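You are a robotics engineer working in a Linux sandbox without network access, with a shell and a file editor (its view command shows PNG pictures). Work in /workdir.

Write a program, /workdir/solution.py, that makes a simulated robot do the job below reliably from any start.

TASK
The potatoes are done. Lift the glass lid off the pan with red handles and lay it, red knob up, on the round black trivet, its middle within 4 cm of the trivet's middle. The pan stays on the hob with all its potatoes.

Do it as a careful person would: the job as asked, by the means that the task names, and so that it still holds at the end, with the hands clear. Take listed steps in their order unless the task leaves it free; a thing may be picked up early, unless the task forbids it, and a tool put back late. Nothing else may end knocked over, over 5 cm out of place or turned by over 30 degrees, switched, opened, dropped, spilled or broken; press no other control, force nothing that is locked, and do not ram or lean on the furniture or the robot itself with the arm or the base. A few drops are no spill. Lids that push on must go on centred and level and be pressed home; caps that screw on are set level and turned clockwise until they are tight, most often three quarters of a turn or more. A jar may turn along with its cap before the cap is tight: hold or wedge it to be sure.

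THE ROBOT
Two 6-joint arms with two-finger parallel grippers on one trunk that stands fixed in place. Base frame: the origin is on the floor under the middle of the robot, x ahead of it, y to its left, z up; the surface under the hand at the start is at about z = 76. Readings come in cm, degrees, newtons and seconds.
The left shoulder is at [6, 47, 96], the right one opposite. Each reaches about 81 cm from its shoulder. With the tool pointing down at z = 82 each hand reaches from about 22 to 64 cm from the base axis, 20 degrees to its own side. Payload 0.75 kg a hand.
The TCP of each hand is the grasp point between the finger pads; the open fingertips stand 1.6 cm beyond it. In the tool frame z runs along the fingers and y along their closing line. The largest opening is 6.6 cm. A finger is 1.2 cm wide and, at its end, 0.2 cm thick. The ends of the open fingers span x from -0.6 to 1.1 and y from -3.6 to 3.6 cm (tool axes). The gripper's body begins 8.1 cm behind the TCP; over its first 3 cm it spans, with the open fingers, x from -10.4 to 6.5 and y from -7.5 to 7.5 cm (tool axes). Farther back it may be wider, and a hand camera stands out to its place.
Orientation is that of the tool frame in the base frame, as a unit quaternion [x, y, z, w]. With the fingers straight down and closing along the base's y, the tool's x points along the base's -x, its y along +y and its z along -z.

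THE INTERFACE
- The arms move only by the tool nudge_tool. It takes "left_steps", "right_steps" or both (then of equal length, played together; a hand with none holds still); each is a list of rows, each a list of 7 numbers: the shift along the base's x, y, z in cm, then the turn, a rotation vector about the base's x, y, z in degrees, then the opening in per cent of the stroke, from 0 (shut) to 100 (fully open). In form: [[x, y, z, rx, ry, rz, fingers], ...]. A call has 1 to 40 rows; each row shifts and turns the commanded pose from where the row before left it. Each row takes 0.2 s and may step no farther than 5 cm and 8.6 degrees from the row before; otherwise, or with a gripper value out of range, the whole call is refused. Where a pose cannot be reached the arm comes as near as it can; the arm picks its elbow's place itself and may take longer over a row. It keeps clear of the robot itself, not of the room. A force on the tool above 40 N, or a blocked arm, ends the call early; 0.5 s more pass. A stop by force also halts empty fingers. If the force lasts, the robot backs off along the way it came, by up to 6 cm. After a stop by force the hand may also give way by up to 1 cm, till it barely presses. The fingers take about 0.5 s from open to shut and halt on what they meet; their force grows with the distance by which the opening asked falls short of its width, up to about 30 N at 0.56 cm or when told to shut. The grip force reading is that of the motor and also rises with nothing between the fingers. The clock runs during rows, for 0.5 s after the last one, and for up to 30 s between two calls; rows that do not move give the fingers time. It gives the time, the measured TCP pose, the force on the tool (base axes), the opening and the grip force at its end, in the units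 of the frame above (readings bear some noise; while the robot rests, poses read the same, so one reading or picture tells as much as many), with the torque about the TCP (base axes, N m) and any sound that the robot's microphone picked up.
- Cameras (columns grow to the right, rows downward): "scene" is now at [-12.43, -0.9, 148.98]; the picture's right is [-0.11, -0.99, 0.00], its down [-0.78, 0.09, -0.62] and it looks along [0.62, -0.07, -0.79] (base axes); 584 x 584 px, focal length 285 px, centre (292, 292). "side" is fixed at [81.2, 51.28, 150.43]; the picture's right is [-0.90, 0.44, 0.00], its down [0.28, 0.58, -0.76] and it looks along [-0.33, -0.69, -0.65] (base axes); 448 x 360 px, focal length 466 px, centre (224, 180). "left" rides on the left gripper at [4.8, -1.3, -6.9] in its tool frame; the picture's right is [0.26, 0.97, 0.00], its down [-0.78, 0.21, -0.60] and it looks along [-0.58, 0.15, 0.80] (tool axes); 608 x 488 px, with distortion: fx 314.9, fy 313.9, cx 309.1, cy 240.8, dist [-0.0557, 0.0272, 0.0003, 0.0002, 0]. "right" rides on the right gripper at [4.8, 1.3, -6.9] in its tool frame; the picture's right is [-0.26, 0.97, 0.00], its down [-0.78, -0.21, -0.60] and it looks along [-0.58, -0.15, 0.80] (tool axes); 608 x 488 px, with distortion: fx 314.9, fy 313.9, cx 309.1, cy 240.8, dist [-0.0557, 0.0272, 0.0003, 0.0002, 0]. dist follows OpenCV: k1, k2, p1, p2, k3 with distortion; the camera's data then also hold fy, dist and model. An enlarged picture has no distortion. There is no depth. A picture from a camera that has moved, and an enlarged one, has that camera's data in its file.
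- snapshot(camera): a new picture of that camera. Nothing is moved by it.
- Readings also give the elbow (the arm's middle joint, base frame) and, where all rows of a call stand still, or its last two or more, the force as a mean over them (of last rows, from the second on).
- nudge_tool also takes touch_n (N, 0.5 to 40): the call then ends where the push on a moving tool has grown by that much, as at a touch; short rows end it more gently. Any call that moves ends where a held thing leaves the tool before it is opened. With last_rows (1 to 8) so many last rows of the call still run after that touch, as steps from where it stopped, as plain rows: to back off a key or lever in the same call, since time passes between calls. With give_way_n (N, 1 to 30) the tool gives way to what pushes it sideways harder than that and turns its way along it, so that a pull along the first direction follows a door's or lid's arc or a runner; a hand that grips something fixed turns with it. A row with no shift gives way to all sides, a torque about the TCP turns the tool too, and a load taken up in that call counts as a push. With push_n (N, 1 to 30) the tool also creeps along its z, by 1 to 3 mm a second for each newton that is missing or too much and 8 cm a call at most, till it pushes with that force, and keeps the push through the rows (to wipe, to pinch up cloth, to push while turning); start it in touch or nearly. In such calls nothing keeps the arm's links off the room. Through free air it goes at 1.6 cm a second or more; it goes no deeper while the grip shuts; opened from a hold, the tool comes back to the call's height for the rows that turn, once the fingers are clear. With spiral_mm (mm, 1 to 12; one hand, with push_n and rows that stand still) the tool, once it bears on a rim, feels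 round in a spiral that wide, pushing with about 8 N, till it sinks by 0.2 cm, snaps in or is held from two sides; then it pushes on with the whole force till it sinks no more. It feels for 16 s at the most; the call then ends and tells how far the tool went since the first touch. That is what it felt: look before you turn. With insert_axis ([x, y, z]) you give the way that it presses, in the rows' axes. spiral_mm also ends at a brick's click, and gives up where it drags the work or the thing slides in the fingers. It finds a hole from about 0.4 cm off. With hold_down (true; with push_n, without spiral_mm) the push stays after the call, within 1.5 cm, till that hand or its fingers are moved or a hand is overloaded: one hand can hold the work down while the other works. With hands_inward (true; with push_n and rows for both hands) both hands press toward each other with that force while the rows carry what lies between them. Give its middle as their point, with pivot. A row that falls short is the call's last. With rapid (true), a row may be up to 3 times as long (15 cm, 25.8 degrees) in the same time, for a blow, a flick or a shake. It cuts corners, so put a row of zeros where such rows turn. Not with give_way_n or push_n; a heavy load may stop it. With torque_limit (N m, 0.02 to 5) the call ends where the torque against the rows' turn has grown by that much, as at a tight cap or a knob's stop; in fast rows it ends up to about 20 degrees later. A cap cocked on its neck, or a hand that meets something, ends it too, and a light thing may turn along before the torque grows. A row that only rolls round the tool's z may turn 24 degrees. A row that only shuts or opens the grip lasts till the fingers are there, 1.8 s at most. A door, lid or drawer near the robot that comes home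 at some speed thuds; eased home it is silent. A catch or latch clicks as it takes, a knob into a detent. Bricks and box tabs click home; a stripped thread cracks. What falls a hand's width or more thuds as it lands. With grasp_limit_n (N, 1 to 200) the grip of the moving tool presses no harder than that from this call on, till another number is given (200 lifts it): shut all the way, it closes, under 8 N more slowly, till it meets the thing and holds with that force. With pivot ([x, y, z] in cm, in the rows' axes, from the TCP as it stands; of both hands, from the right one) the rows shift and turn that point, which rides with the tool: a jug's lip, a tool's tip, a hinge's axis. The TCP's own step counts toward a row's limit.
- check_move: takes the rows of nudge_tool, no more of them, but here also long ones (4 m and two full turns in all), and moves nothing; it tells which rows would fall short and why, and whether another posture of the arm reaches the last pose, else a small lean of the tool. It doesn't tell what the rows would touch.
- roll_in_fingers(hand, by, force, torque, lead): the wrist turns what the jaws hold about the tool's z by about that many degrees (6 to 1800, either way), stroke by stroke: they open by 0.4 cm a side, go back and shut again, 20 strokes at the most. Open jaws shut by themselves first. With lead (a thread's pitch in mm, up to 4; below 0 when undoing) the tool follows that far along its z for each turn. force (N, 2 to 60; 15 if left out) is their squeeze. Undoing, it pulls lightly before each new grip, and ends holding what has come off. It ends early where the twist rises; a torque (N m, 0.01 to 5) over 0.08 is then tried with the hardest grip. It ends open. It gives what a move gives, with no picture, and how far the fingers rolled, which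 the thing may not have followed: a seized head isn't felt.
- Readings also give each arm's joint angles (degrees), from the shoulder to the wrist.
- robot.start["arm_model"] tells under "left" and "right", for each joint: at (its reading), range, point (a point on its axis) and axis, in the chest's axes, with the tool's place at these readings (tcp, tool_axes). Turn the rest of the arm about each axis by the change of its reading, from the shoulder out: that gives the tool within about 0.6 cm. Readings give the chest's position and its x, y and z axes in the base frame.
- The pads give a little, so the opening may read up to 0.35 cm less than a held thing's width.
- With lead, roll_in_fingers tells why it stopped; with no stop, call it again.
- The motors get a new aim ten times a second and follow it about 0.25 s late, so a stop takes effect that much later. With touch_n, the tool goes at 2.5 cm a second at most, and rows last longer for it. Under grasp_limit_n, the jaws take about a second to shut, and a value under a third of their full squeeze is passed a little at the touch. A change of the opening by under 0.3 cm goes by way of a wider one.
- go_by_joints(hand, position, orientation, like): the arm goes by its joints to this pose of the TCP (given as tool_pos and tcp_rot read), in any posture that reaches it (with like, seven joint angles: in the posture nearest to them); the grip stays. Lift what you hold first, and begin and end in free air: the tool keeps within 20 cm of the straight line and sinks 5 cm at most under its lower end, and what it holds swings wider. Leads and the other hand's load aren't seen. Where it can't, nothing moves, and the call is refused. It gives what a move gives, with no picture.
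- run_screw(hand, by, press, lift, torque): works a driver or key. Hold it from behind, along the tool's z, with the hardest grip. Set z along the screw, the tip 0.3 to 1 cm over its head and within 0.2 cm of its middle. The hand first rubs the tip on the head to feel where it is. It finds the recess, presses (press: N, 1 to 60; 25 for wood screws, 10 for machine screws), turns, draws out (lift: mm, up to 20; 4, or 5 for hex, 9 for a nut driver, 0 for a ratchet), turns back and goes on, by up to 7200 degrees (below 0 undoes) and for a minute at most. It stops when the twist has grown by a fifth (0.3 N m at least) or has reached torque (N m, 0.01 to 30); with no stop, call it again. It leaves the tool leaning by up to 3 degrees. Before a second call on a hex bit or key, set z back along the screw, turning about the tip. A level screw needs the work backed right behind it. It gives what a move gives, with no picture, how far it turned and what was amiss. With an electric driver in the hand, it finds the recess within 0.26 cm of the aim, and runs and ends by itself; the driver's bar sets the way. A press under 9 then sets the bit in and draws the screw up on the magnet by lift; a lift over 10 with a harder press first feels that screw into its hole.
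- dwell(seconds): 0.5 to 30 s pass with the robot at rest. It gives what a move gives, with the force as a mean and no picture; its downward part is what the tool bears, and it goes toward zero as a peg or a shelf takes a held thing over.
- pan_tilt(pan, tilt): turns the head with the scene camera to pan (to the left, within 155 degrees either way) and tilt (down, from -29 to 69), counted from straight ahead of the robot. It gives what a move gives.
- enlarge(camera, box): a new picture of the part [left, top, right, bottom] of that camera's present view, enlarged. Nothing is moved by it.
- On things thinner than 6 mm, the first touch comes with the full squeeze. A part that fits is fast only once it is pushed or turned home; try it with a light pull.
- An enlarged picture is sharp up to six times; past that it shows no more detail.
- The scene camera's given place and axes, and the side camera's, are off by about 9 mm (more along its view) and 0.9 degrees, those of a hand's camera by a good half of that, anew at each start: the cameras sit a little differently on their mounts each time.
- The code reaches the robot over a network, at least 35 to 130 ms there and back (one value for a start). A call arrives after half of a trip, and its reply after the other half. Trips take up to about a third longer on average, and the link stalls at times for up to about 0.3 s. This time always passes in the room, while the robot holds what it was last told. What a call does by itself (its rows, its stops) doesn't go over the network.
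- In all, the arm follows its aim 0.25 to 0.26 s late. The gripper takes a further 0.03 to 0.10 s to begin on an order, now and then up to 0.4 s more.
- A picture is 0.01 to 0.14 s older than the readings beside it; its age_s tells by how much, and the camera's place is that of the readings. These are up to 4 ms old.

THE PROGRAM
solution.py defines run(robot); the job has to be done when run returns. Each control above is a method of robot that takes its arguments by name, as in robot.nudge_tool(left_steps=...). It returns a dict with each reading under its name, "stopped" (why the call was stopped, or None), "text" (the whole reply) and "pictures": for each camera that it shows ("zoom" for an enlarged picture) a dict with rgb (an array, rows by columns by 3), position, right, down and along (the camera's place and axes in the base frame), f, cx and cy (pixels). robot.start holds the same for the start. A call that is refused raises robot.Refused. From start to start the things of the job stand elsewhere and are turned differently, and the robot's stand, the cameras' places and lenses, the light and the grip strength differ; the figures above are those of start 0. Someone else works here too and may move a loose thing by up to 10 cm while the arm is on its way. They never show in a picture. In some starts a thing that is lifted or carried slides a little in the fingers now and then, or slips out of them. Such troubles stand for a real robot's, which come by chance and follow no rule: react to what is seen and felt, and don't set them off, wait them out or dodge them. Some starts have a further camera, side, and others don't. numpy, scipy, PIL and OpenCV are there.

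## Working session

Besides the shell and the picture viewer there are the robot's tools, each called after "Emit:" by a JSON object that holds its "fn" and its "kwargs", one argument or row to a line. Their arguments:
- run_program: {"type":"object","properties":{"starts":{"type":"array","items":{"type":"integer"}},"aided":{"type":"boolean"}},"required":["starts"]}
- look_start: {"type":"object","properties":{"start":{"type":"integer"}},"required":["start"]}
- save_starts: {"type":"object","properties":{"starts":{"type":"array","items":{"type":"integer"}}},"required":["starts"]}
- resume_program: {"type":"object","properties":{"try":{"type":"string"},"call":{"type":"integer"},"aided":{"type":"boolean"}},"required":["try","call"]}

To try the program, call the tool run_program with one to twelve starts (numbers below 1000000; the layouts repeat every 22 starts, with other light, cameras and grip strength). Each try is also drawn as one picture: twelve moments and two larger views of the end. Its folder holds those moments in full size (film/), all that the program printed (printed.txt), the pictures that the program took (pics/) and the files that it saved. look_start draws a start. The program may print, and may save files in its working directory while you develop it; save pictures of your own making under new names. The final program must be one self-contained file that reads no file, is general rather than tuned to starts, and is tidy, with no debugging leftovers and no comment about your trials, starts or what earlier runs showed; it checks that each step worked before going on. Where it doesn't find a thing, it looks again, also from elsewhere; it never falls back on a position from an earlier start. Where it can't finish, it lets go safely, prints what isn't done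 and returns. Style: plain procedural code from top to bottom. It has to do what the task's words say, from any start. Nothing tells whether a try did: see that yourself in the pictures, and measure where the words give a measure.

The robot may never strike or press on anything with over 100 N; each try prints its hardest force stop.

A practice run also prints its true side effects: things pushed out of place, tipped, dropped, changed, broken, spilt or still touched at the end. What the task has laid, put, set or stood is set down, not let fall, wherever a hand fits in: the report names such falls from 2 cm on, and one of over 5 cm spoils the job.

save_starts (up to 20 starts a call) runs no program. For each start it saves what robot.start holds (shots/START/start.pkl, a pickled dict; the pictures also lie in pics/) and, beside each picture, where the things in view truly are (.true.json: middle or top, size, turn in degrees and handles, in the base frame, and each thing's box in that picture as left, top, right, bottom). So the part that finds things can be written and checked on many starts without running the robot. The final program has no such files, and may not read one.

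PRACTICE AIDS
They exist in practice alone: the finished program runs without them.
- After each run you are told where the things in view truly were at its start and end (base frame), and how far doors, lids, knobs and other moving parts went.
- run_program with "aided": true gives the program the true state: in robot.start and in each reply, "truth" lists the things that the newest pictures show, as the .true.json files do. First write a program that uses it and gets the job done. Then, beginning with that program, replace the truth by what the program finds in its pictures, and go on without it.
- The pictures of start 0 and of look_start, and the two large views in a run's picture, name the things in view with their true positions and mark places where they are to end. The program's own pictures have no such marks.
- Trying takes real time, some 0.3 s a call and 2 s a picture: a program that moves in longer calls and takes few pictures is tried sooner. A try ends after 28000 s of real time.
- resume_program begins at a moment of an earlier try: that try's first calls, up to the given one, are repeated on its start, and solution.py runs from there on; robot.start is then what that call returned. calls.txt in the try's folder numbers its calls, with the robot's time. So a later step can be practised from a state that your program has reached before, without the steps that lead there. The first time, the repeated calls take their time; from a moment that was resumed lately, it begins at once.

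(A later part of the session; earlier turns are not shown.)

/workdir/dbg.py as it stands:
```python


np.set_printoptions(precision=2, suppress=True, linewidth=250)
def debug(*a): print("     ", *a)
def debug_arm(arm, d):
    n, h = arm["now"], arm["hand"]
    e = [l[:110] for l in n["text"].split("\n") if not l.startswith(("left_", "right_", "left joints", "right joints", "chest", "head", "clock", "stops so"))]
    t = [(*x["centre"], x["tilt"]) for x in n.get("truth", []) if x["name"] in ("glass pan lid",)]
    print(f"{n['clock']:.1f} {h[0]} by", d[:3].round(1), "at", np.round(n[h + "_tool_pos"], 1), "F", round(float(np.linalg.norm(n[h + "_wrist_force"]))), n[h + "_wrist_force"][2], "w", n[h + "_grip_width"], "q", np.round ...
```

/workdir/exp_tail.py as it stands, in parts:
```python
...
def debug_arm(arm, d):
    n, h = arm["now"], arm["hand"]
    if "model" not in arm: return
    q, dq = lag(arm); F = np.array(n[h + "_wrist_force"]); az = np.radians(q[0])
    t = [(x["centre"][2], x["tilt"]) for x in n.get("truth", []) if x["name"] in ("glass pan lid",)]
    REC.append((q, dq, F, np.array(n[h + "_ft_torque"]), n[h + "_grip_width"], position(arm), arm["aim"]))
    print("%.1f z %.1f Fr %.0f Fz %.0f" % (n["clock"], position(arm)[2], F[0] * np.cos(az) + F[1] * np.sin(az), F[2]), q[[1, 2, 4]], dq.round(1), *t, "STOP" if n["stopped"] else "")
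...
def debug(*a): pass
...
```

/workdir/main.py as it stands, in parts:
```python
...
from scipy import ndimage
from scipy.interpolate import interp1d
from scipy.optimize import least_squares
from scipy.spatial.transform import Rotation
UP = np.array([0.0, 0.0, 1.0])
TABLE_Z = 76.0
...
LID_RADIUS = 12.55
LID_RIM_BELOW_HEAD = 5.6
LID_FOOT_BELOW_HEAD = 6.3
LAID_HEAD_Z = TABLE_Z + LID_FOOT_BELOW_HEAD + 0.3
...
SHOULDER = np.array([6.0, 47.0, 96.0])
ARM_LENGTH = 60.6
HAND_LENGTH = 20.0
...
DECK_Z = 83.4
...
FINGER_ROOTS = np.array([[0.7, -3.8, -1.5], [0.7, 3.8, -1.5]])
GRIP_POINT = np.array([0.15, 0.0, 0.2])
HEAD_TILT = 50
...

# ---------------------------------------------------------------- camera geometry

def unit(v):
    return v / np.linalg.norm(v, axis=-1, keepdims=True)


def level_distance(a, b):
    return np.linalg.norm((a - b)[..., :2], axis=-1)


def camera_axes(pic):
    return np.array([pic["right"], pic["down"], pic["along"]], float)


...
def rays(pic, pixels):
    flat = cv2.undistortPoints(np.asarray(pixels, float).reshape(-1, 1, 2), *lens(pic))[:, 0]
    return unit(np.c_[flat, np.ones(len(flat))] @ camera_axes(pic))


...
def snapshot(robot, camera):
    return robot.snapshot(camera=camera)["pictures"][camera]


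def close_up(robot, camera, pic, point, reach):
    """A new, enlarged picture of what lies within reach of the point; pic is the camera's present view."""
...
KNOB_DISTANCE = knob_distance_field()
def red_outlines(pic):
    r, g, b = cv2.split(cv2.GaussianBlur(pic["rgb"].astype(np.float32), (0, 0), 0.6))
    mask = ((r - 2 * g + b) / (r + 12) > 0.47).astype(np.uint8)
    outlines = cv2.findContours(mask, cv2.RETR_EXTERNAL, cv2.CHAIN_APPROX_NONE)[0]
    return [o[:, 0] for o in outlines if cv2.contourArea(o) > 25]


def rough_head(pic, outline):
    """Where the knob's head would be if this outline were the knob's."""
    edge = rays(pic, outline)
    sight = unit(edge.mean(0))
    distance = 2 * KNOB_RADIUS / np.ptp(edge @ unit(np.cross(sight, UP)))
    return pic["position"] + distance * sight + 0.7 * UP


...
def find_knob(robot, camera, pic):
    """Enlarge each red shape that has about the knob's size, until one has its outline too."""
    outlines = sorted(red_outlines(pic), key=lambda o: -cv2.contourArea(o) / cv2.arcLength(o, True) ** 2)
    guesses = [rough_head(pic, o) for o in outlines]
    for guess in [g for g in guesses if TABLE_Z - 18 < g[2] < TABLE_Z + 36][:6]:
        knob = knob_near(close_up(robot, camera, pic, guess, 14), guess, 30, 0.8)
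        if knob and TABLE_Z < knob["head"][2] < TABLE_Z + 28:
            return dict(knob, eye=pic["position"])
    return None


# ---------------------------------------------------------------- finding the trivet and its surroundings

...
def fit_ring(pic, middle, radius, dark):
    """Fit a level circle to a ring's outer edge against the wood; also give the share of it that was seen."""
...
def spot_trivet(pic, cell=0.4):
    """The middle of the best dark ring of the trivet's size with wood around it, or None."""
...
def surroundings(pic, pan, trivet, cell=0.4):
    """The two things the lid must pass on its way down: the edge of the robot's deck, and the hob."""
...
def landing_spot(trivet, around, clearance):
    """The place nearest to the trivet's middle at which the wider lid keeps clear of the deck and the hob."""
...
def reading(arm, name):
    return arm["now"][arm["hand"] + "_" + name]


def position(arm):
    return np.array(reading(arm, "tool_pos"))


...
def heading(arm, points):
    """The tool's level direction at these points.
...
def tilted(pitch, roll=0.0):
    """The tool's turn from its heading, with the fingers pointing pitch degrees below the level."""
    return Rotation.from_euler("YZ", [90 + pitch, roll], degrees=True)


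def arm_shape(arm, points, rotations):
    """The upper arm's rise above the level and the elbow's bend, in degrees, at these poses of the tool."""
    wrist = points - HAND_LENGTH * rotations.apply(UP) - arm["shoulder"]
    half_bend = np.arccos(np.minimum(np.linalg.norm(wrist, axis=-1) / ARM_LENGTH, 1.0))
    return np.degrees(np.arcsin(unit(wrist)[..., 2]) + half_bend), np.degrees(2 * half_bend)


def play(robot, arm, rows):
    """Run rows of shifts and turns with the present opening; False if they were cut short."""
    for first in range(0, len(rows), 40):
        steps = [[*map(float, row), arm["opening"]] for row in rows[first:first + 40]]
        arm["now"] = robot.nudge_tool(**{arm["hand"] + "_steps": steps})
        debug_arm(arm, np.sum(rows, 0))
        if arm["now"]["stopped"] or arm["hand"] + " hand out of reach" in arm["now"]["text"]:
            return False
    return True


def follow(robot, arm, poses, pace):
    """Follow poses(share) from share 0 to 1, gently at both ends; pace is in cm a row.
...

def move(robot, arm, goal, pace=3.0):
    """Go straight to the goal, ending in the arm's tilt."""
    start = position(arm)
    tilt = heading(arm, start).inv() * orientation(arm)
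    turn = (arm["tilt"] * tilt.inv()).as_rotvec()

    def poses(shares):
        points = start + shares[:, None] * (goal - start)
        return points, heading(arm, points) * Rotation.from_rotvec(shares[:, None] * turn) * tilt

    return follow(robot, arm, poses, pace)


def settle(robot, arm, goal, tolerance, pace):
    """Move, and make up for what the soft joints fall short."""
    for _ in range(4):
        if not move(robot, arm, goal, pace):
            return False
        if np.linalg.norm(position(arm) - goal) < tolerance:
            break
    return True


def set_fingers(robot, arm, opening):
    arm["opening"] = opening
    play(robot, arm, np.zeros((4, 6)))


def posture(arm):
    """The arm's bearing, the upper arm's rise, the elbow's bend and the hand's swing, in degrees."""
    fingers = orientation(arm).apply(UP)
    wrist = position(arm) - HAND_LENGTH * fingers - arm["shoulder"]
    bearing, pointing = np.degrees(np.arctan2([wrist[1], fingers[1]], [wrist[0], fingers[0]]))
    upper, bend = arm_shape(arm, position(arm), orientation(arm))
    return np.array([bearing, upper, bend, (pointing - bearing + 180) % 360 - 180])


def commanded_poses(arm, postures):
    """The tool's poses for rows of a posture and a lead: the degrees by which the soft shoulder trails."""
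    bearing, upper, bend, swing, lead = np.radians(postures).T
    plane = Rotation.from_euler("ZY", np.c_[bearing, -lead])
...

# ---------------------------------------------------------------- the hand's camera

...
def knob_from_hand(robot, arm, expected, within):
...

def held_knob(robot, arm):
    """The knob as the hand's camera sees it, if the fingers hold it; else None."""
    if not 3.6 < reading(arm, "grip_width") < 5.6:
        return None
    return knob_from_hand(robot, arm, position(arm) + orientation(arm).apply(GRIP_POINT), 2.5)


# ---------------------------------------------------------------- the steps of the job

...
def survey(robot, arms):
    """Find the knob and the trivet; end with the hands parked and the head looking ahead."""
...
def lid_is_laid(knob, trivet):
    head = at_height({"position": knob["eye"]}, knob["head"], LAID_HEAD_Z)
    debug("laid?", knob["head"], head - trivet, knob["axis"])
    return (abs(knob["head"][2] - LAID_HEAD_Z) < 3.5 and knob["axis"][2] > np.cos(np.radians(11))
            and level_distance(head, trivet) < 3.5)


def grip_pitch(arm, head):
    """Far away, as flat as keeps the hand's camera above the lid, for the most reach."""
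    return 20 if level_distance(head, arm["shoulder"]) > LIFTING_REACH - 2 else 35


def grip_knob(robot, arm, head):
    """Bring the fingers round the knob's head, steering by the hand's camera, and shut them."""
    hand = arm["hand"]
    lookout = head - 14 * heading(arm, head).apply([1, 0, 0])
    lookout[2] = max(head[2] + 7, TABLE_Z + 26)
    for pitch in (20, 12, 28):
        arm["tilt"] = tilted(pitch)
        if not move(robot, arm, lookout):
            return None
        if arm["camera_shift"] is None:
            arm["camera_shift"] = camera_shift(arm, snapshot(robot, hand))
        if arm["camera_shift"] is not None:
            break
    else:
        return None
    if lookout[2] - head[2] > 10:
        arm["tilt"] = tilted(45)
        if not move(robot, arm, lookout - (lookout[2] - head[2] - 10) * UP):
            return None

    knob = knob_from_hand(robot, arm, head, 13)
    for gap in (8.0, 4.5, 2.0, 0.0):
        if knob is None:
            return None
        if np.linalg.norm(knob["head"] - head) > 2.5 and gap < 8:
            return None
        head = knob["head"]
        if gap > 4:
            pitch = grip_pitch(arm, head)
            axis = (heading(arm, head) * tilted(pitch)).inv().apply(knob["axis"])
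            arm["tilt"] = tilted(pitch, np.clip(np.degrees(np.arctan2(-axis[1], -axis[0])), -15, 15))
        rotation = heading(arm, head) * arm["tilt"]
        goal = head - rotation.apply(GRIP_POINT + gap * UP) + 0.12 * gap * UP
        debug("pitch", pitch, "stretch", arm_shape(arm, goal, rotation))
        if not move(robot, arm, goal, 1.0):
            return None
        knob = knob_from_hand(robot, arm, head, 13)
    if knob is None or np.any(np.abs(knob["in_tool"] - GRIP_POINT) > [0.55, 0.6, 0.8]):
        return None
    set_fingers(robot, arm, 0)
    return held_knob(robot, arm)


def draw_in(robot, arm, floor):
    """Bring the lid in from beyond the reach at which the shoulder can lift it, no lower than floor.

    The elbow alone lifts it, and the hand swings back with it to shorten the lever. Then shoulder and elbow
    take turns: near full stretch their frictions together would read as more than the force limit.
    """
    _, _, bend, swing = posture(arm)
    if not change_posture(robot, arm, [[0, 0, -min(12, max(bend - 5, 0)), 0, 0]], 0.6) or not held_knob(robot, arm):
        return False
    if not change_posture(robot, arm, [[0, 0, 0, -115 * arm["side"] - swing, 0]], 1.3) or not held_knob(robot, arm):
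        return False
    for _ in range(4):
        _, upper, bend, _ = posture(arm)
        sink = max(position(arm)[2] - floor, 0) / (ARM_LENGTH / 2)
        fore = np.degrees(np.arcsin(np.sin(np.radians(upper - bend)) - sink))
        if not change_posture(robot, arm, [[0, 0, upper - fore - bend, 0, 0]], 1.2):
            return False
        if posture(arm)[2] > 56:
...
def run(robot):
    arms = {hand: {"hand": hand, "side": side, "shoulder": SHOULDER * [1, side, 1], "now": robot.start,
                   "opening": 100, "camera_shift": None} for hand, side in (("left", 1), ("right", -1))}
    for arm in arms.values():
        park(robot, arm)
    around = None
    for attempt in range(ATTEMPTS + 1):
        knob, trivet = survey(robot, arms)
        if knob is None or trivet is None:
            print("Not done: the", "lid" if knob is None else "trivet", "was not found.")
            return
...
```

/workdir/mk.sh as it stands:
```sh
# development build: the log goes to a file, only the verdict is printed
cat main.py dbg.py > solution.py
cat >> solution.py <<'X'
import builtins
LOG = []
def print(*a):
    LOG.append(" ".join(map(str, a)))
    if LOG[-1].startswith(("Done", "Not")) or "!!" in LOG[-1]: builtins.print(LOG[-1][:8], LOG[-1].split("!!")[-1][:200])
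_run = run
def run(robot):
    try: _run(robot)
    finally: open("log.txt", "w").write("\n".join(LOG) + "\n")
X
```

View /workdir/m.png

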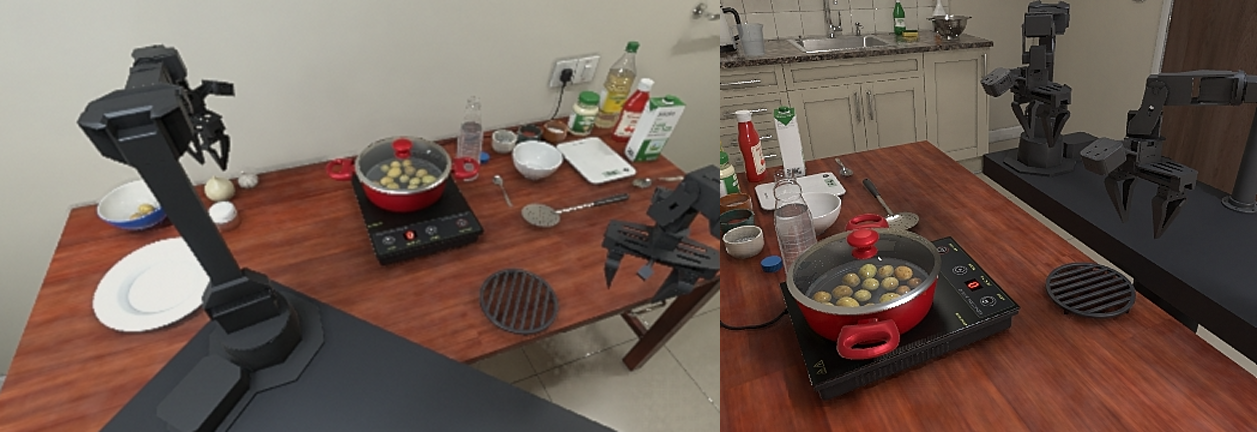

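```bash
cd /workdir; cp main.py main_v2.py; cat > t3.py <<'X'
import sys, json, glob
exec(open('main.py').read()); debug=lambda *a: None
np.set_printoptions(precision=2, suppress=True, linewidth=200)
def load(p):
    d=json.load(open(p[:-4]+'.json')); d['rgb']=cv2.imread(p)[...,::-1].copy()
    for k in ('position','right','down','along'): d[k]=np.array(d[k],float)
    return d
CAM=np.array([[-0.26,0.97,0],[-0.78,-0.21,-0.6],[-0.58,-0.15,0.8]])
def fit2(pic, outline, guess, cut, prior):
    eye = pic["position"]
    edge = rays(pic, outline[np.linspace(0, len(outline) - 1, 120).astype(int)])
    distance = np.linalg.norm(guess - eye); pixel = distance / pic["f"]
    along = np.linspace(-3.6, 3.6, 61)
    def gaps(x):
        axis = unit(np.r_[x[3:], 1.0])
        points = eye - x[:3] + edge[:, None] * ((edge @ (x[:3] - axis - eye))[:, None] + along)[..., None]
        height = points @ axis
        radius = np.sqrt(np.maximum((points ** 2).sum(-1) - height ** 2, 0))
        return KNOB_DISTANCE(radius, height).min(1) + 0.9 * pixel
    x = np.r_[guess, 0.0, 0.0]
    for scale in (0.3, 0.06):
        x = least_squares(lambda v: np.r_[gaps(v), prior * v[3:]], x, loss="cauchy", f_scale=scale, x_scale=[1, 1, 1, 0.3, 0.3], max_nfev=40).x
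        if cut:
            sight = x[:3] - eye
            level = edge[:, 2] / np.linalg.norm(edge[:, :2], axis=1) * np.linalg.norm(sight[:2]) - sight[2]
            edge = edge[level > cut]
    return x, np.mean(np.abs(gaps(x)) < 0.1 + 0.7 * pixel)
for run in sys.argv[1:]:
  for p in sorted(glob.glob(f'runs/{run}/pics/*right.png'))[1:]:
    pic=load(p); R=camera_axes(pic).T@CAM
    tcp=pic['position']-R@np.array([4.8,1.3,-6.9])
    pic['position']=pic['position']+R@np.array([0.32,0.69,0.46])
    o=max(red_outlines(pic),key=lambda o: cv2.contourArea(o)**2/cv2.arcLength(o,True)**2)
    g=rough_head(pic,o); s=p[-13:-10]
    for cut,prior in ((None,0.3),(-1.6,0.3),(-1.6,3)):
        x,m=fit2(pic,o,g,cut,prior); s+=f" | {x[:3]} {R.T@(x[:3]-tcp)} {np.degrees(x[3:]).round()} {m:.2f}"
    print(s)
X
python3 t3.py 020_start0 021_start0 2>&1 | cut -c1-220
```

```text
023 | [ 70.25 -10.08  96.09] [0.11 0.03 0.06] [-1. -4.] 0.89 | [ 70.25 -10.07  96.11] [0.09 0.03 0.06] [-1. -4.] 1.00 | [ 70.25 -10.07  96.1 ] [0.09 0.03 0.06] [-1. -4.] 1.00
026 | [ 70.2  -10.04  96.09] [ 0.17  0.14 -1.12] [-1. -3.] 0.87 | [ 70.21 -10.04  96.1 ] [ 0.16  0.14 -1.12] [-1. -3.] 0.97 | [ 70.21 -10.04  96.1 ] [ 0.16  0.14 -1.12] [-1. -3.] 0.97
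028 | [ 70.21 -10.07  96.08] [ 0.2   0.08 -1.15] [-0. -3.] 0.65 | [ 69.8  -10.17  95.96] [ 0.44  0.26 -1.47] [-5. -5.] 0.63 | [ 69.88 -10.14  95.99] [ 0.39  0.24 -1.4 ] [-4. -5.] 0.64
032 | [ 70.2  -10.11  96.13] [ 0.19  0.11 -1.95] [-1. -4.] 0.89 | [ 70.14 -10.13  96.09] [ 0.24  0.14 -1.99] [-2. -4.] 0.94 | [ 70.17 -10.12  96.1 ] [ 0.23  0.13 -1.97] [-1. -4.] 0.96
034 | [ 70.13 -10.05  96.05] [ 0.28  0.15 -2.04] [-2. -4.] 0.71 | [ 69.97 -10.09  95.97] [ 0.4   0.22 -2.15] [-4. -5.] 0.70 | [ 69.98 -10.08  95.98] [ 0.4   0.22 -2.14] [-4. -5.] 0.70
038 | [ 70.22 -10.06  96.16] [ 0.36  0.08 -2.62] [-2. -5.] 0.88 | [ 70.14 -10.07  96.08] [ 0.46  0.12 -2.66] [-3. -4.] 0.94 | [ 70.14 -10.08  96.08] [ 0.46  0.12 -2.66] [-3. -4.] 0.94
040 | [ 70.12 -10.04  96.05] [ 0.51  0.16 -2.69] [-3. -4.] 0.57 | [ 69.9  -10.07  95.94] [ 0.68  0.27 -2.83] [-7. -5.] 0.66 | [ 69.92 -10.07  95.94] [ 0.68  0.26 -2.82] [-6. -5.] 0.67
021 | [ 70.36 -10.    96.  ] [0.43 0.01 2.2 ] [ 1. -3.] 0.92 | [70.38 -9.99 96.05] [0.36 0.   2.21] [-2. -4.] 1.00 | [70.39 -9.98 96.05] [0.36 0.   2.23] [-1. -4.] 1.00
024 | [ 70.18 -10.04  96.17] [-0.7   0.15 -1.73] [-2. -5.] 0.90 | [ 70.12 -10.08  96.08] [-0.59  0.17 -1.76] [-1. -5.] 1.00 | [ 70.13 -10.08  96.08] [-0.6   0.16 -1.75] [-1. -5.] 1.00
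026 | [ 70.31 -10.01  96.43] [-1.23  0.02 -1.79] [-6. -6.] 0.70 | [ 70.1  -10.13  96.08] [-0.81  0.07 -1.85] [-2. -5.] 1.00 | [ 70.14 -10.11  96.09] [-0.83  0.05 -1.82] [-1. -5.] 1.00
028 | [ 69.91 -10.04  95.98] [-0.69  0.12 -1.93] [-3. -4.] 0.78 | [ 69.95 -10.03  96.01] [-0.73  0.1  -1.91] [-3. -5.] 0.90 | [ 69.99 -10.    95.98] [-0.73  0.1  -1.85] [-1. -4.] 0.92
033 | [ 70.23  -9.86 100.73] [-0.78  0.08 -1.92] [-4. -5.] 0.75 | [ 70.31  -9.83 100.75] [-0.83  0.06 -1.86] [-2. -4.] 0.95 | [ 70.32  -9.82 100.75] [-0.83  0.05 -1.85] [-1. -4.] 0.95
052 | [ 70.54  -9.71 101.29] [-1.2  0.  -1.8] [-5. -5.] 0.66 | [ 70.33  -9.82 100.98] [-0.82  0.06 -1.87] [-2. -4.] 0.94 | [ 70.38  -9.8  100.99] [-0.85  0.04 -1.83] [-2. -4.] 0.94
055 | [ 63.68  -5.81 100.02] [-0.23 -0.03 -2.2 ] [ 4. -5.] 0.96 | [ 63.68  -5.82 100.01] [-0.21 -0.03 -2.21] [ 5. -5.] 1.00 | [63.67 -5.84 99.99] [-0.18 -0.03 -2.22] [ 5. -5.] 1.00
061 | [ 63.57  -6.15 100.24] [-0.1  -0.01 -2.57] [ 3. -5.] 0.94 | [ 63.57  -6.16 100.24] [-0.1  -0.01 -2.57] [ 3. -5.] 0.99 | [ 63.57  -6.16 100.24] [-0.1  -0.01 -2.57] [ 3. -5.] 0.99
075 | [ 69.03 -10.61 100.64] [-0.07  0.18 -3.1 ] [-3. -4.] 0.76 | [ 68.92 -10.63 100.41] [ 0.18  0.24 -3.08] [-0. -3.] 0.90 | [ 68.96 -10.63 100.42] [ 0.15  0.21 -3.06] [ 1. -3.] 0.84
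089 | [ 63.26  -6.54 100.62] [-0.08  0.16 -3.09] [-1. -5.] 0.76 | [ 63.23  -6.58 100.41] [ 0.14  0.17 -3.05] [ 3. -3.] 0.84 | [ 63.25  -6.56 100.41] [ 0.13  0.16 -3.02] [ 3. -2.] 0.83
```

```bash
cd /workdir; python3 - <<'X'
s=open('main.py').read()
def between(a,b,new):
    global s
    i=s.index(a); j=s.index(b,i) if b else len(s)
    s=s[:i]+new+s[j:]

between('GRIP_POINT = ','\n\n\n# ------','''GRIP_HEIGHT = -0.4
GRIP_DEPTHS = np.arange(2.4, -0.3, -0.1)
HEAD_TILT = 50
LIFTING_REACH = 63.0
SHOULDER_LEAD = 2.5
HOVER_HEAD_Z = DECK_Z + LID_FOOT_BELOW_HEAD + 3.0
ATTEMPTS = 1''')

s=s.replace('''                          x_scale=[1, 1, 1, 0.3, 0.3], max_nfev=40).x
''','''                          x_scale=[1, 1, 1, 0.3, 0.3], max_nfev=40).x
        if eye[2] < x[2] - 1:
            # Seen from this low, the glass hides the knob's foot.
            level = eye[2] + level_distance(eye, x[:3]) * edge[:, 2] / np.hypot(edge[:, 0], edge[:, 1])
            edge = edge[level > min(x[2] - 1.6, np.median(level))]
''')

between('def move(robot','# ---------------------------------------------------------------- the hand','''def move(robot, arm, goal, pace=3.0):
    """Go straight to the goal, ending in the arm's tilt; go on after a stop, which friction alone can cause."""
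    for _ in range(4):
        start = position(arm)
        tilt = heading(arm, start).inv() * orientation(arm)
        turn = (arm["tilt"] * tilt.inv()).as_rotvec()

        def poses(shares):
            points = start + shares[:, None] * (goal - start)
            return points, heading(arm, points) * Rotation.from_rotvec(shares[:, None] * turn) * tilt

        if follow(robot, arm, poses, pace):
            return True
        if np.linalg.norm(position(arm) - start) < 0.5:
            break
    return False


def set_fingers(robot, arm, opening):
    arm["opening"] = opening
    play(robot, arm, np.zeros((4, 6)))


def park(robot, arm):
    """Take the hand up and to its own side, out of the head camera's view."""
    arm["tilt"] = tilted(90)
    return move(robot, arm, np.array([32.0, 58.0 * arm["side"], TABLE_Z + 30]), 3.5)


# ---------------------------------------------------------------- moving a loaded arm by its posture
# A posture is the arm's bearing, the upper arm's rise, the elbow's bend, and the hand's swing, pitch and roll.

def posture(arm):
    wrist = position(arm) - HAND_LENGTH * orientation(arm).apply(UP) - arm["shoulder"]
    bearing = np.degrees(np.arctan2(wrist[1], wrist[0]))
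    pointing, slope, roll = orientation(arm).as_euler("ZYZ", degrees=True)
    upper, bend = arm_shape(arm, position(arm), orientation(arm))
    return np.array([bearing, upper, bend, (pointing - bearing + 180) % 360 - 180, slope - 90, roll])


def held_head(arm):
    return position(arm) + orientation(arm).apply(arm["grip"])


def posture_at(arm, head, swing):
    """The posture with this swing that holds the lid level, its knob's head at this point."""
    hand = (Rotation.from_euler("Z", swing, degrees=True) * tilted(arm["pitch"])).apply(arm["grip"] + HAND_LENGTH * UP)
    out = head - arm["shoulder"]
    ahead = np.sqrt(max(out[0] ** 2 + out[1] ** 2 - hand[1] ** 2, 1.0))
    reach, rise = ahead - hand[0], out[2] - hand[2]
    half_bend = np.arccos(min(np.hypot(reach, rise) / ARM_LENGTH, 1.0))
    bearing = np.arctan2(out[1], out[0]) - np.arctan2(hand[1], ahead)
    return np.r_[np.degrees([bearing, np.arctan2(rise, reach) + half_bend, 2 * half_bend]), swing, arm["pitch"], 0.0]


def easiest_posture(arm, head, most_swing):
    """The posture for this point that spares the shoulder a rise, by swinging the hand further inward."""
    _, upper, _, swing, _, _ = arm["posture"]
    for amount in np.arange(min(max(abs(swing) - 12, 10), most_swing - 1), most_swing, 0.25):
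        found = posture_at(arm, head, -arm["side"] * amount)
        if found[1] <= upper and found[2] > 18 or found[2] < 18 and found[1] < upper:
            continue
    return found


def commanded_poses(arm, postures):
    """The tool's poses to command for these postures, ahead by the angle that the soft shoulder trails."""
    bearing, upper, bend = np.radians(postures[:, :3]).T
    plane = Rotation.from_euler("ZY", np.c_[bearing, np.full_like(bearing, -np.radians(SHOULDER_LEAD))])
    rotations = plane * Rotation.from_euler("ZYZ", postures[:, 3:] + [0, 90, 0], degrees=True)
    rise, reach = upper - bend / 2, ARM_LENGTH * np.cos(bend / 2)
    wrist = plane.apply(np.c_[reach * np.cos(rise), 0 * rise, reach * np.sin(rise)])
    return arm["shoulder"] + wrist + HAND_LENGTH * rotations.apply(UP), rotations


def brace(robot, arm):
    """Command the present posture anew, with the shoulder set to hold the lid's weight."""
    arm["posture"] = posture(arm)
    points, rotations = commanded_poses(arm, arm["posture"][None])
    arm["now"] = robot.go_by_joints(hand=arm["hand"], position=points[0].tolist(),
                                    orientation=rotations[0].as_quat().tolist(), like=reading(arm, "joint angles"))
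    debug_arm(arm, np.zeros(3))
    return not arm["now"]["stopped"]


def holding(arm):
    return arm["opening"] == 0 and 3.0 < reading(arm, "grip_width") < 5.6


def drive(robot, arm, goal, pace):
    """Take the braced arm to the goal posture, bracing again after a stop. False if it is stuck or loses the lid."""
    for _ in range(6):
        start, arm["posture"] = arm["posture"], goal
        done = follow(robot, arm, lambda shares: commanded_poses(arm, start + shares[:, None] * (goal - start)), pace)
        debug("posture", posture(arm).round(1), "off", (goal - posture(arm)).round(1))
        if arm["opening"] == 0 and not holding(arm):
            return False
        if done:
            return True
        if not any(brace(robot, arm) for _ in range(3)):
            return False
    return False


''')

between('def held_knob(','# ---------------------------------------------------------------- the steps','''def check_grip(robot, arm):
    """Whether the fingers hold the knob; note where it now sits in them, for it may slide."""
    if not holding(arm):
        return False
    knob = knob_from_hand(robot, arm, held_head(arm), 2.5)
    if knob:
        arm["grip"] = knob["in_tool"]
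    return True


''')

between('def grip_pitch(','def grip_knob(','''def plan_grip(arm, knob):
    """Set the deepest grip that leaves the elbow some bend for lifting.

    Deep between the fingers the knob's rim seats in their openings and cannot slide out. The pitch keeps
    both the fingertips and the hand's camera just above the glass.
    """
    facing = heading(arm, knob["head"])
    lean = np.cross(UP, facing.inv().apply(knob["axis"]))
    lean = Rotation.from_rotvec(lean if np.linalg.norm(lean) > np.sin(np.radians(9)) else np.zeros(3))
    for depth in GRIP_DEPTHS:
        arm["grip"] = np.array([GRIP_HEIGHT, 0.0, -depth])
        arm["pitch"] = 18.5 + 2.7 * depth
        arm["tilt"] = lean * tilted(arm["pitch"])
        rotation = facing * arm["tilt"]
        if arm_shape(arm, knob["head"] - rotation.apply(arm["grip"]), rotation)[1] > 15:
            break
    debug("grip plan", arm["grip"], arm["pitch"], lean.as_rotvec(degrees=True))
    return rotation


''')

between('    knob = knob_from_hand(robot, arm, head, 13)\n    for gap',None,'''    knob = knob_from_hand(robot, arm, head, 13)
    for gap in (10.0, 6.0, 2.5, 0.0):
        if knob is None or gap < 10 and np.linalg.norm(knob["head"] - head) > 2.5:
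            return False
        head = knob["head"]
        if gap > 2:
            rotation = plan_grip(arm, knob)
        if not move(robot, arm, head - rotation.apply(arm["grip"] + gap * UP) + 0.1 * gap * UP, 1.0):
            return False
        knob = knob_from_hand(robot, arm, head, 13)
    if knob is None or np.any(np.abs(knob["in_tool"] - arm["grip"]) > [0.6, 0.7, 0.8]):
        return False
    arm["grip"] = knob["in_tool"]
    set_fingers(robot, arm, 0)
    return holding(arm)


def lift(robot, arm):
    """Raise the lid straight off what it lies on. Far out, where the shoulder is too weak, the elbow does it."""
    head = held_head(arm)
    brace(robot, arm)
    goal = arm["posture"].copy()
    if level_distance(head, arm["shoulder"]) > LIFTING_REACH:
        goal[2] = max(goal[2] - 10, min(goal[2], 4.5))
    else:
        lean = np.radians(np.hypot(goal[4] - arm["pitch"], goal[5]))
        rise = max(5.5 + LID_RADIUS * np.sin(lean), HOVER_HEAD_Z + 1 - head[2])
        goal += posture_at(arm, head + rise * UP, goal[3]) - posture_at(arm, head, goal[3])
    return drive(robot, arm, goal, 0.8) and check_grip(robot, arm) and held_head(arm)[2] > head[2] + 2.5


def carry(robot, arm, spot):
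    """Bring the lifted lid to hover over the spot.

    The hand swings inward first, which takes the lid away from the pan and shortens the shoulder's lever.
    If the shoulder must rise from near full stretch, it does so before the elbow bends: together, their
    frictions would read as more than the force limit.
    """
    hover = easiest_posture(arm, np.r_[spot[:2], HOVER_HEAD_Z], 105)
    bearing, upper, bend = arm["posture"][:3]
    route = [np.r_[hover[0], upper, bend, hover[3:]]]
    if hover[1] > upper + 1 and bend < 55:
        inward = -arm["side"]
        bearing = inward * max(inward * hover[0], inward * bearing + 8)
        raised = min(hover[1], 34)
        route = [np.r_[bearing, upper, bend, hover[3:]],
                 np.r_[bearing, raised + 3, max(bend - 3, min(bend, 4.5)), hover[3:]]]
        if hover[1] > raised + 2:
            route.append(np.r_[bearing, raised, 56, hover[3:]])
    return all(drive(robot, arm, stage, 2.5) for stage in route + [hover]) and check_grip(robot, arm)


def aim(robot, arm, trivet, around, clearance):
    """Line the hovering lid up with the trivet, both seen in one picture. Give the place for the knob, or None."""
    scene = snapshot(robot, "scene")
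    for _ in range(4):
        head = held_head(arm)
        pic = close_up(robot, "scene", scene, (trivet + head) / 2, 27)
        rim_read = head - LID_RIM_BELOW_HEAD * UP
        rim, seen = fit_ring(pic, rim_read, LID_RADIUS, False)
        debug("rim", rim, rim - rim_read, seen)
        found = spot_trivet(pic)
        if found is not None:
            trivet = found
        shift = (landing_spot(trivet, around, clearance) - (rim if seen > 0.2 else rim_read)) * [1, 1, 0]
        debug("shift", shift)
        if np.linalg.norm(shift) < 1.0:
            break
        if not drive(robot, arm, easiest_posture(arm, np.r_[(head + shift)[:2], HOVER_HEAD_Z], 116), 1.5):
            return None
        if not check_grip(robot, arm):
            return None
    return head + shift


def lower(robot, arm, goal):
    """Lower the lid over the goal till it bears. Give the height of the knob's head then."""
    height, swing = held_head(arm)[2], arm["posture"][3]
    target, lag = goal.copy(), None
    while height > LAID_HEAD_Z - 5:
        step = 2.5 if held_head(arm)[2] > LAID_HEAD_Z + 3.5 else 1.0
        height -= step
        swing += 0.5 * step * arm["side"]
        if not drive(robot, arm, posture_at(arm, np.r_[target[:2], height], swing), 1.0):
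            break
        head = held_head(arm)
        lag = min(head[2] - height, 1.5 if lag is None else lag + 0.1)
        debug("lower", head, "off", (head - goal)[:2], "lag", round(head[2] - height, 2))
        if head[2] - height > lag + 1.2:
            break
        target += 0.6 * (goal - head)
    return held_head(arm)[2]


def let_go(robot, arm):
    """Open the fingers, leave the knob upward and park."""
    set_fingers(robot, arm, 100)
    brace(robot, arm)
    head, swing = held_head(arm), arm["posture"][3]
    if abs(swing) > 45:
        rise = posture_at(arm, head + 10 * UP, swing - 4 * arm["side"]) - posture_at(arm, head, swing)
        drive(robot, arm, arm["posture"] + rise, 1.2)
    else:
        back = position(arm) - 9 * orientation(arm).apply(UP) + 4 * UP
        move(robot, arm, back, 1.2)
        move(robot, arm, np.r_[back[:2], max(back[2] + 1, TABLE_Z + 20)], 2.0)
    park(robot, arm)


def run(robot):
    arms = {hand: {"hand": hand, "side": side, "shoulder": SHOULDER * [1, side, 1], "now": robot.start,
                   "opening": 100, "camera_shift": None} for hand, side in (("left", 1), ("right", -1))}
    for arm in arms.values():
        park(robot, arm)
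    around = None
    for attempt in range(ATTEMPTS + 1):
        knob, trivet = survey(robot, arms)
        if knob is None or trivet is None:
            print("Not done: the", "lid" if knob is None else "trivet", "was not found.")
            return
        if lid_is_laid(knob, trivet):
            print("Done: the lid lies on the trivet.")
            return
        if attempt == ATTEMPTS:
            break
        if around is None:
            around = surroundings(snapshot(robot, "scene"), knob["head"], trivet)
            debug("deck", around["deck_x"], "hob", level_distance(around["hob"], trivet).min() if len(around["hob"]) else None)
        arm = arms[min(arms, key=lambda h: level_distance(np.array([knob["head"], trivet]), arms[h]["shoulder"]).max())]
        if grip_knob(robot, arm, knob["head"]):
            goal = None
            if lift(robot, arm) and carry(robot, arm, landing_spot(trivet, around, 1.1)):
                goal = aim(robot, arm, trivet, around, 1.1)
            if holding(arm):
                lower(robot, arm, held_head(arm) if goal is None else goal)
                check_grip(robot, arm)
        let_go(robot, arm)
    print("Not done: the lid does not lie on the trivet.")
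''')
s=s.replace('''        if found[1] <= upper and found[2] > 18 or found[2] < 18 and found[1] < upper:
            continue
    return found''','''        if found[1] <= upper - 0.3:
            break
    return found''')
s=s.replace('''        if not move(robot, arm, lookout):
            return None''','''        if not move(robot, arm, lookout):
            return False''').replace('''            break
    else:
        return None
    if lookout''','''            break
    else:
        return False
    if lookout''').replace('''- 10) * UP):
            return None''','''- 10) * UP):
            return False''')
s=s.replace('from scipy.interpolate import interp1d\n','')
s=s.replace('''"opening": 100, "camera_shift": None}''','''"opening": 100, "camera_shift": None, "grip": np.zeros(3), "pitch": 25.0}''')
open('main.py','w').write(s)
X
sh mk.sh; python3 -c "import solution"; cat > lg.sh <<'X'
grep -v "knob fits" runs/$1/log.txt | sed -n "/${2:-grip plan}/,\$p" | cut -c1-${3:-210}
X
```

```text
(no output)
```

Emit:
{"fn": "run_program", "kwargs": {
  "starts": [0,4],
  "aided": true
}}

```text
start 0: the program ran to its end; ended at 101 s after 63 calls; force stops 3, the hardest at 40 N; side effects: none; picture: runs/023_start0/film.png
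truly, at the start (base frame, cm): glass pan lid middle [69.7, -9.7, 93.0], turned -90.0 degrees; trivet middle [29.5, -0.1, 76.9], turned -97.0 degrees; hob power key middle [51.3, -19.3, 82.2], slid to -0.0 (shut 0.0, open 0.2); more heat key middle [51.4, -11.0, 82.2], slid to -0.0 (shut 0.0, open 0.2); less heat key middle [51.5, 0.0, 82.2], slid to -0.0 (shut 0.0, open 0.2); induction hob middle [65.0, -9.9, 79.1], turned -90.0 degrees; two-handled pan middle [69.7, -9.7, 86.2], turned -107.0 degrees; teaspoon middle [65.5, -39.0, 76.7], turned -6.0 degrees; clear water bottle middle [77.2, -32.2, 88.1], turned -90.0 degrees
truly, at the end (base frame, cm): glass pan lid middle [31.9, 0.4, 80.0], turned 8.0 degrees; skimmer middle [51.5, -56.0, 76.9], turned 88.0 degrees; serving plate middle [60.0, 52.3, 77.2], turned -90.0 degrees
truly, parts that move: hob power key slides from 0 (shut) to 2 (open) mm: -0 at the start, -0 to -0 on the way, -0 at the end; more heat key slides from 0 (shut) to 2 (open) mm: -0 at the start, -0 to -0 on the way, -0 at the end; less heat key slides from 0 (shut) to 2 (open) mm: -0 at the start, -0 to -0 on the way, -0 at the end
41.9 r b  ['stopped in row 5 (right hand): the force on the tool passed its limit at 40 N (the readings are from after the']
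44.4 r b  ['stopped in row 6 (right hand): the force on the tool passed its limit at 40 N (the readings are from after the']
46.9 r b  ['stopped in row 6 (right hand): the force on the tool passed its limit at 40 N (the readings are from after the']
Done: th Done: the lid lies on the trivet.

start 4: the program ran to its end; ended at 106 s after 66 calls; force stops 10, the hardest at 40 N; side effects: pan lid was dropped, not set down; glass pan lid was let fall 5 cm into its place; picture: runs/023_start4/film.png
truly, at the start (base frame, cm): glass pan lid middle [74.7, -9.7, 93.0], turned -90.0 degrees; trivet middle [32.5, -10.6, 76.9], turned -3.0 degrees; less heat key middle [56.5, 0.0, 82.2], slid to -0.0 (shut 0.0, open 0.2); hob power key middle [56.3, -19.3, 82.2], slid to -0.0 (shut 0.0, open 0.2); skimmer middle [56.5, -56.0, 76.9], turned 88.0 degrees; more heat key middle [56.4, -11.0, 82.2], slid to -0.0 (shut 0.0, open 0.2); teaspoon middle [70.5, -39.0, 76.7], turned -6.0 degrees; right table drawer middle [44.9, -60.0, 66.1], slid to 0.0 (shut 0.0, open 32.0); sauce bowl middle [76.0, -52.5, 79.4], turned -90.0 degrees; clear water bottle middle [82.2, -32.2, 88.1], turned -90.0 degrees; induction hob middle [70.0, -9.9, 79.1], turned -90.0 degrees; two-handled pan middle [74.8, -9.7, 86.2], turned -107.0 degrees
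truly, at the end (base frame, cm): glass pan lid middle [39.4, -1.4, 80.6], turned 5.0 degrees; trivet middle [32.5, -10.6, 76.9], turned -2.0 degrees; skimmer middle [56.5, -56.0, 76.9], turned 88.0 degrees; right table drawer middle [44.9, -60.0, 66.1], slid to 0.0 (shut 0.0, open 32.0); serving plate middle [65.0, 59.1, 77.2], turned -90.0 degrees
truly, parts that move: less heat key slides from 0 (shut) to 2 (open) mm: -0 at the start, -0 to -0 on the way, -0 at the end; hob power key slides from 0 (shut) to 2 (open) mm: -0 at the start, -0 to -0 on the way, -0 at the end; more heat key slides from 0 (shut) to 2 (open) mm: -0 at the start, -0 to -0 on the way, -0 at the end; right table drawer slides from 0 (shut) to 320 (open) mm: 0 at the start, 0 to 0 on the way, 0 at the end
43.6 r b  ['stopped in row 6 (right hand): the arm was blocked; the commanded pose is now the measured one']
46.4 r b  ['stopped in row 7 (right hand): the arm was blocked; the commanded pose is now the measured one']
49.1 r b  ['stopped in row 7 (right hand): the arm was blocked; the commanded pose is now the measured one']
51.8 r b  ['stopped in row 7 (right hand): the arm was blocked; the commanded pose is now the measured one']
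54.2 r b  ['stopped in row 5 (right hand): the force on the tool passed its limit at 40 N (the readings are from after the']
56.8 r b  ['stopped in row 7 (right hand): the force on the tool passed its limit at 40 N (the readings are from after the']
60.8 r b  ['stopped in row 13 (right hand): the force on the tool passed its limit at 40 N (the readings are from after th']
62.9 r b  ['stopped in row 3 (right hand): the force on the tool passed its limit at 40 N (the readings are from after the']
66.5 r b  ['stopped in row 5 (right hand): the force on the tool passed its limit at 40 N (the readings are from after the']
68.9 r b  ['stopped in row 6 (right hand): the force on the tool passed its limit at 40 N (the readings are from after the']
71.0 r b  ['stopped in row 4 (right hand): the force on the tool passed its limit at 40 N (the readings are from after the']
74.5 r b  ['stopped in row 3 (right hand): the force on the tool passed its limit at 40 N (the readings are from after the']
77.3 r b  ['stopped in row 6 (right hand): the force on the tool passed its limit at 40 N (the readings are from after the']
79.5 r b  ['stopped in row 4 (right hand): the force on the tool passed its limit at 40 N (the readings are from after the']
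Not done Not done: the lid does not lie on the trivet.
```

```bash
cd /workdir; sed -i 's/e = \[l\[:110\] for l/e = [l.replace("(right hand)", "").replace("the force on the tool passed its limit at", "").split(";")[0].split("(the readings")[0][:70] for l/' dbg.py; sh lg.sh 023_start0 "in tool" 190 | sed -n '8,$p'
```

```text
      grip plan [-0.4  0.  -2.4] 24.98 [0. 0. 0.]
24.6 r by [ 2.3  2.1 -1.6] at [ 70.2 -10.1  95.8] F 24 4.1 w 6.61 q [ 26  50  52  44  18 -49] (69.7, -9.7, 93.0, 0)  
      in tool [-0.32  0.02 -0.04] [-0.87 -0.04 -0.49]
27.6 r by [ 1.6  1.4 -1.1] at [71.8 -8.7 94.7] F 30 2.3 w 6.61 q [ 27  58  40  32  21 -36] (69.7, -9.7, 93.0, 0)  
      in tool [-0.34  0.05 -2.59] [-0.87 -0.05 -0.49]
30.0 r by [0. 0. 0.] at [71.8 -8.7 94.6] F 29 3.0 w 4.04 q [ 27  58  39  32  21 -36] (69.8, -9.7, 93.0, 0)  
30.8 r by [0. 0. 0.] at [71.8 -8.7 94.6] F 11 -3.3 w 4.04 q [ 27  58  39  31  21 -35] (69.8, -9.7, 93.0, 0)  
34.0 r by [-0.  -0.   5.3] at [71.8 -8.6 99.1] F 26 -8.8 w 4.04 q [ 27  58  30  22  30 -25] (69.9, -9.7, 97.5, 0)  
      posture [27.4 21.1 19.3 12.3 26.  -0.2] off [-0.  -0.1 -1.  -0.2 -1.2 -0. ]
      in tool [-0.25 -0.03 -2.6 ] [-0.87 -0.03 -0.49]
      spot offset [2.1 0.  0. ] room 1.169400388495248
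40.5 r by [-40.2  12.   -1.1] at [32.   3.4 99.2] F 15 -4.5 w 4.06 q [ 45  58  30  64 104 -94] (33.7, 2.4, 97.4, 3)  
      posture [ 44.8  21.3  19.6 104.5  25.7   0.8] off [ 0.2 -0.3 -1.3  0.2 -0.7 -0.8]
41.9 r by [-3.6 -3.6 13.6] at [31.7  3.  99.6] F 8 0.2 w 4.06 q [ 45  58  30  64 105 -91] (33.3, 1.9, 97.7, 6) !! ['stopped in row 5 (right hand): the force on the tool passed its limit at 4
      posture [ 44.8  21.3  19.2 106.1  25.5   4.2] off [ 0.2 12.  -3.9 -1.4 -0.5 -4.2]
42.7 r by [0. 0. 0.] at [31.8  3.  99.4] F 12 -2.8 w 4.06 q [ 45  58  31  64 105 -91] (33.4, 1.8, 97.5, 6)  
44.4 r by [-3.5 -3.  13.9] at [ 31.4   2.4 100.4] F 5 -1.1 w 4.06 q [ 45  57  29  65 108 -86] (32.9, 1.2, 98.6, 9) !! ['stopped in row 6 (right hand): the force on the tool passed its limit 
      posture [ 44.8  21.9  18.8 107.9  25.1   8.2] off [ 0.2 11.5 -3.5 -3.1 -0.2 -8.2]
45.2 r by [0. 0. 0.] at [ 31.4   2.4 100.2] F 19 -2.5 w 4.06 q [ 45  57  29  64 108 -86] (33.0, 1.2, 98.4, 10)  
46.9 r by [-3.1 -2.5 13.1] at [ 31.1   2.2 101.4] F 2 -0.9 w 4.06 q [ 45  57  29  65 109 -84] (32.6, 0.9, 99.5, 11) !! ['stopped in row 6 (right hand): the force on the tool passed its limit
      posture [ 44.8  22.2  17.8 108.8  24.8  10.4] off [  0.2  11.2  -2.5  -4.    0.2 -10.4]
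47.7 r by [0. 0. 0.] at [ 31.1   2.  100.8] F 28 -2.2 w 4.06 q [ 45  57  30  64 109 -84] (32.7, 0.8, 99.0, 12)  
49.9 r by [-2.8 -2.1 12.1] at [ 29.2   0.6 111.8] F 13 -12.3 w 4.06 q [ 45  47  27  68 110 -79] (30.9, -0.5, 110.0, 4)  
      posture [ 44.9  32.1  16.  105.4  25.6   2.6] off [ 0.1  1.3 -0.7 -0.6 -0.6 -2.6]
57.1 r by [  0.7   0.7 -22.2] at [28.8  0.3 92.7] F 3 0.7 w 4.06 q [  45   47   64   60   93 -116] (30.4, -0.8, 90.9, 1)  
      posture [ 44.9  32.3  52.9 104.3  26.2  -1.3] off [ 0.1 -1.9 -0.2  0.4 -1.2  1.3]
      in tool [-0.27  0.02 -2.61] [-0.85 -0.05 -0.52]
      rim [28.93 -1.36 88.49] [-1.78 -0.49  0.  ] 0.6555555555555556
      trivet [28.62 -0.67 77.4 ] 0.68 0.69
      spot offset [1.95 0.   0.  ] room 1.11828761774159
      shift [ 1.64  0.69 -0.  ]
59.1 r by [1.9 0.7 0. ] at [30.3  0.9 92.2] F 17 -2.1 w 4.06 q [  44   48   64   62   90 -115] (31.8, -0.3, 90.4, 1)  
      posture [ 43.9  31.7  52.9 100.6  26.1  -0.9] off [-0.2 -1.7 -0.9 -0.1 -1.1  0.9]
      in tool [-0.23 -0.05 -2.63] [-0.85 -0.05 -0.52]
      rim [30.28 -0.9  87.96] [-1.87 -0.51  0.  ] 0.5666666666666667
      trivet [28.62 -0.67 77.4 ] 0.71 0.78
      spot offset [1.95 0.   0.  ] room 1.1174355240577896
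      shift [ 0.29  0.22 -0.  ]
61.0 r by [ 0.1  0.1 -1.6] at [30.6  1.  90.8] F 6 -0.1 w 4.06 q [  44   48   65   62   87 -116] (32.0, -0.2, 89.0, 1)  
      posture [43.7 31.  54.1 99.2 26.3 -1.2] off [-0.1 -1.7 -0.1  0.1 -1.3  1.2]
      lower [32.41 -0.28 92.22] off [-0.02 -0.12] lag 1.16
62.5 r by [ 0.1  0.2 -2.5] at [30.7  1.2 88.5] F 2 0.0 w 4.06 q [  44   50   66   63   85 -118] (32.1, 0.0, 86.7, 1)  
      posture [43.7 28.9 55.1 98.  26.2 -1.3] off [-0.1 -1.6  0.3  0.  -1.2  1.3]
      lower [32.54 -0.12 89.84] off [0.1  0.05] lag 1.28
64.1 r by [ 0.1  0.1 -2.5] at [30.7  1.3 86. ] F 4 0.3 w 4.04 q [  44   52   68   64   83 -121] (32.1, 0.0, 84.2, 1)  
      posture [43.7 26.8 56.2 96.9 26.  -1.5] off [-0.1 -1.4  0.5 -0.2 -1.1  1.5]
      lower [32.51 -0.06 87.34] off [0.08 0.1 ] lag 1.28
65.7 r by [ 0.1  0.1 -2.5] at [30.7  1.3 83.4] F 3 1.3 w 4.04 q [  44   54   69   65   80 -124] (31.9, -0.1, 81.6, 1)  
      posture [43.7 24.8 57.8 95.5 26.1 -1.1] off [-0.1 -1.8 -0.1 -0.  -1.1  1.1]
      lower [32.4  -0.14 84.8 ] off [-0.04  0.02] lag 1.24
66.9 r by [ 0.1  0.  -1. ] at [30.7  1.4 82.7] F 4 1.4 w 4.04 q [  44   55   69   66   80 -124] (31.9, 0.0, 80.9, 3)  
      posture [43.7 24.1 58.  94.9 26.1 -1.1] off [-0.2 -2.1 -0.2  0.1 -1.1  1.1]
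      lower [32.44 -0.1  84.05] off [0.01 0.06] lag 1.49
68.1 r by [ 0.  0. -1.] at [30.7  1.4 81.8] F 8 5.0 w 4.04 q [  44   56   69   66   79 -125] (31.9, 0.1, 80.0, 2)  
      posture [43.8 23.1 58.  94.5 26.  -1.4] off [-0.3 -2.1 -0.1  0.  -1.   1.4]
      lower [32.39 -0.04 83.19] off [-0.04  0.12] lag 1.63
69.3 r by [ 0.1 -0.  -1. ] at [30.7  1.7 81.8] F 15 12.0 w 4.0 q [  44   56   69   67   78 -125] (31.9, 0.2, 80.0, 2)  
      posture [43.8 22.8 58.  93.7 25.  -1.1] off [-0.4 -2.7  0.1  0.3  0.   1.1]
      lower [32.4   0.18 83.11] off [-0.03  0.34] lag 2.55
70.5 r by [ 0.1 -0.2 -1. ] at [30.7  1.9 81.8] F 18 18.0 w 4.0 q [  44   56   70   69   78 -126] (31.9, 0.4, 80.0, 2)  
      posture [43.8 22.7 58.4 92.7 24.  -1.5] off [-0.6 -3.5  0.3  0.8  1.   1.5]
      lower [32.43  0.38 83.11] off [-0.01  0.54] lag 3.55
      in tool [-0.19  0.04 -2.72] [-0.85 -0.06 -0.52]
72.6 r by [0. 0. 0.] at [31.   2.1 81.7] F 15 14.8 w 6.56 q [  44   57   70   70   78 -127] (31.9, 0.4, 80.0, 2)  
73.4 r by [0. 0. 0.] at [31.   2.  81.7] F 23 -9.1 w 6.56 q [  44   57   70   69   78 -126] (31.9, 0.4, 80.0, 2)  
76.4 r by [-0.4 -0.4 10. ] at [30.8  1.8 91.2] F 8 -7.6 w 6.56 q [  44   48   67   66   85 -116] (31.9, 0.4, 80.0, 2)  
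      posture [43.7 31.2 55.4 96.1 23.8 -1.3] off [-0.   0.2 -0.6 -0.3 -0.1 -0.7]
84.0 r by [  1.2 -59.8  14.8] at [ 32.  -57.5 108.3] F 11 -7.5 w 6.56 q [-22 -15 102   0  93 -74] (31.9, 0.4, 80.0, 2)  
      trivet [28.94 -0.6  77.4 ] 0.47 0.28
      trivet [ 55.68 -18.46  77.4 ] 0.55 0.24
      trivet [ 54.58 -16.35  77.4 ] 0.47 0.26
      trivet [29.5  -0.94 77.4 ] 0.43 0.22
94.3 l by [ -1.9 -35.8  11.5] at [ 30.2  22.3 118. ] F 21 -15.1 w 6.6 q [ 38  -2  71  14 106 -66] (31.9, 0.4, 80.0, 2)  
      trivet [29.87 -2.03 77.4 ] 0.47 0.32
      trivet [29.92 -2.07 77.4 ] 0.49 0.38
99.5 l by [  1.8  35.7 -12. ] at [ 31.8  57.7 106.4] F 5 4.7 w 6.6 q [-23 -15 106   1  90 -73] (31.9, 0.4, 80.0, 2)  
      laid? [30.45 -0.16 83.28] [0.98 1.91 5.2 ] [0.03 0.01 1.  ]
Done: the lid lies on the trivet.
```

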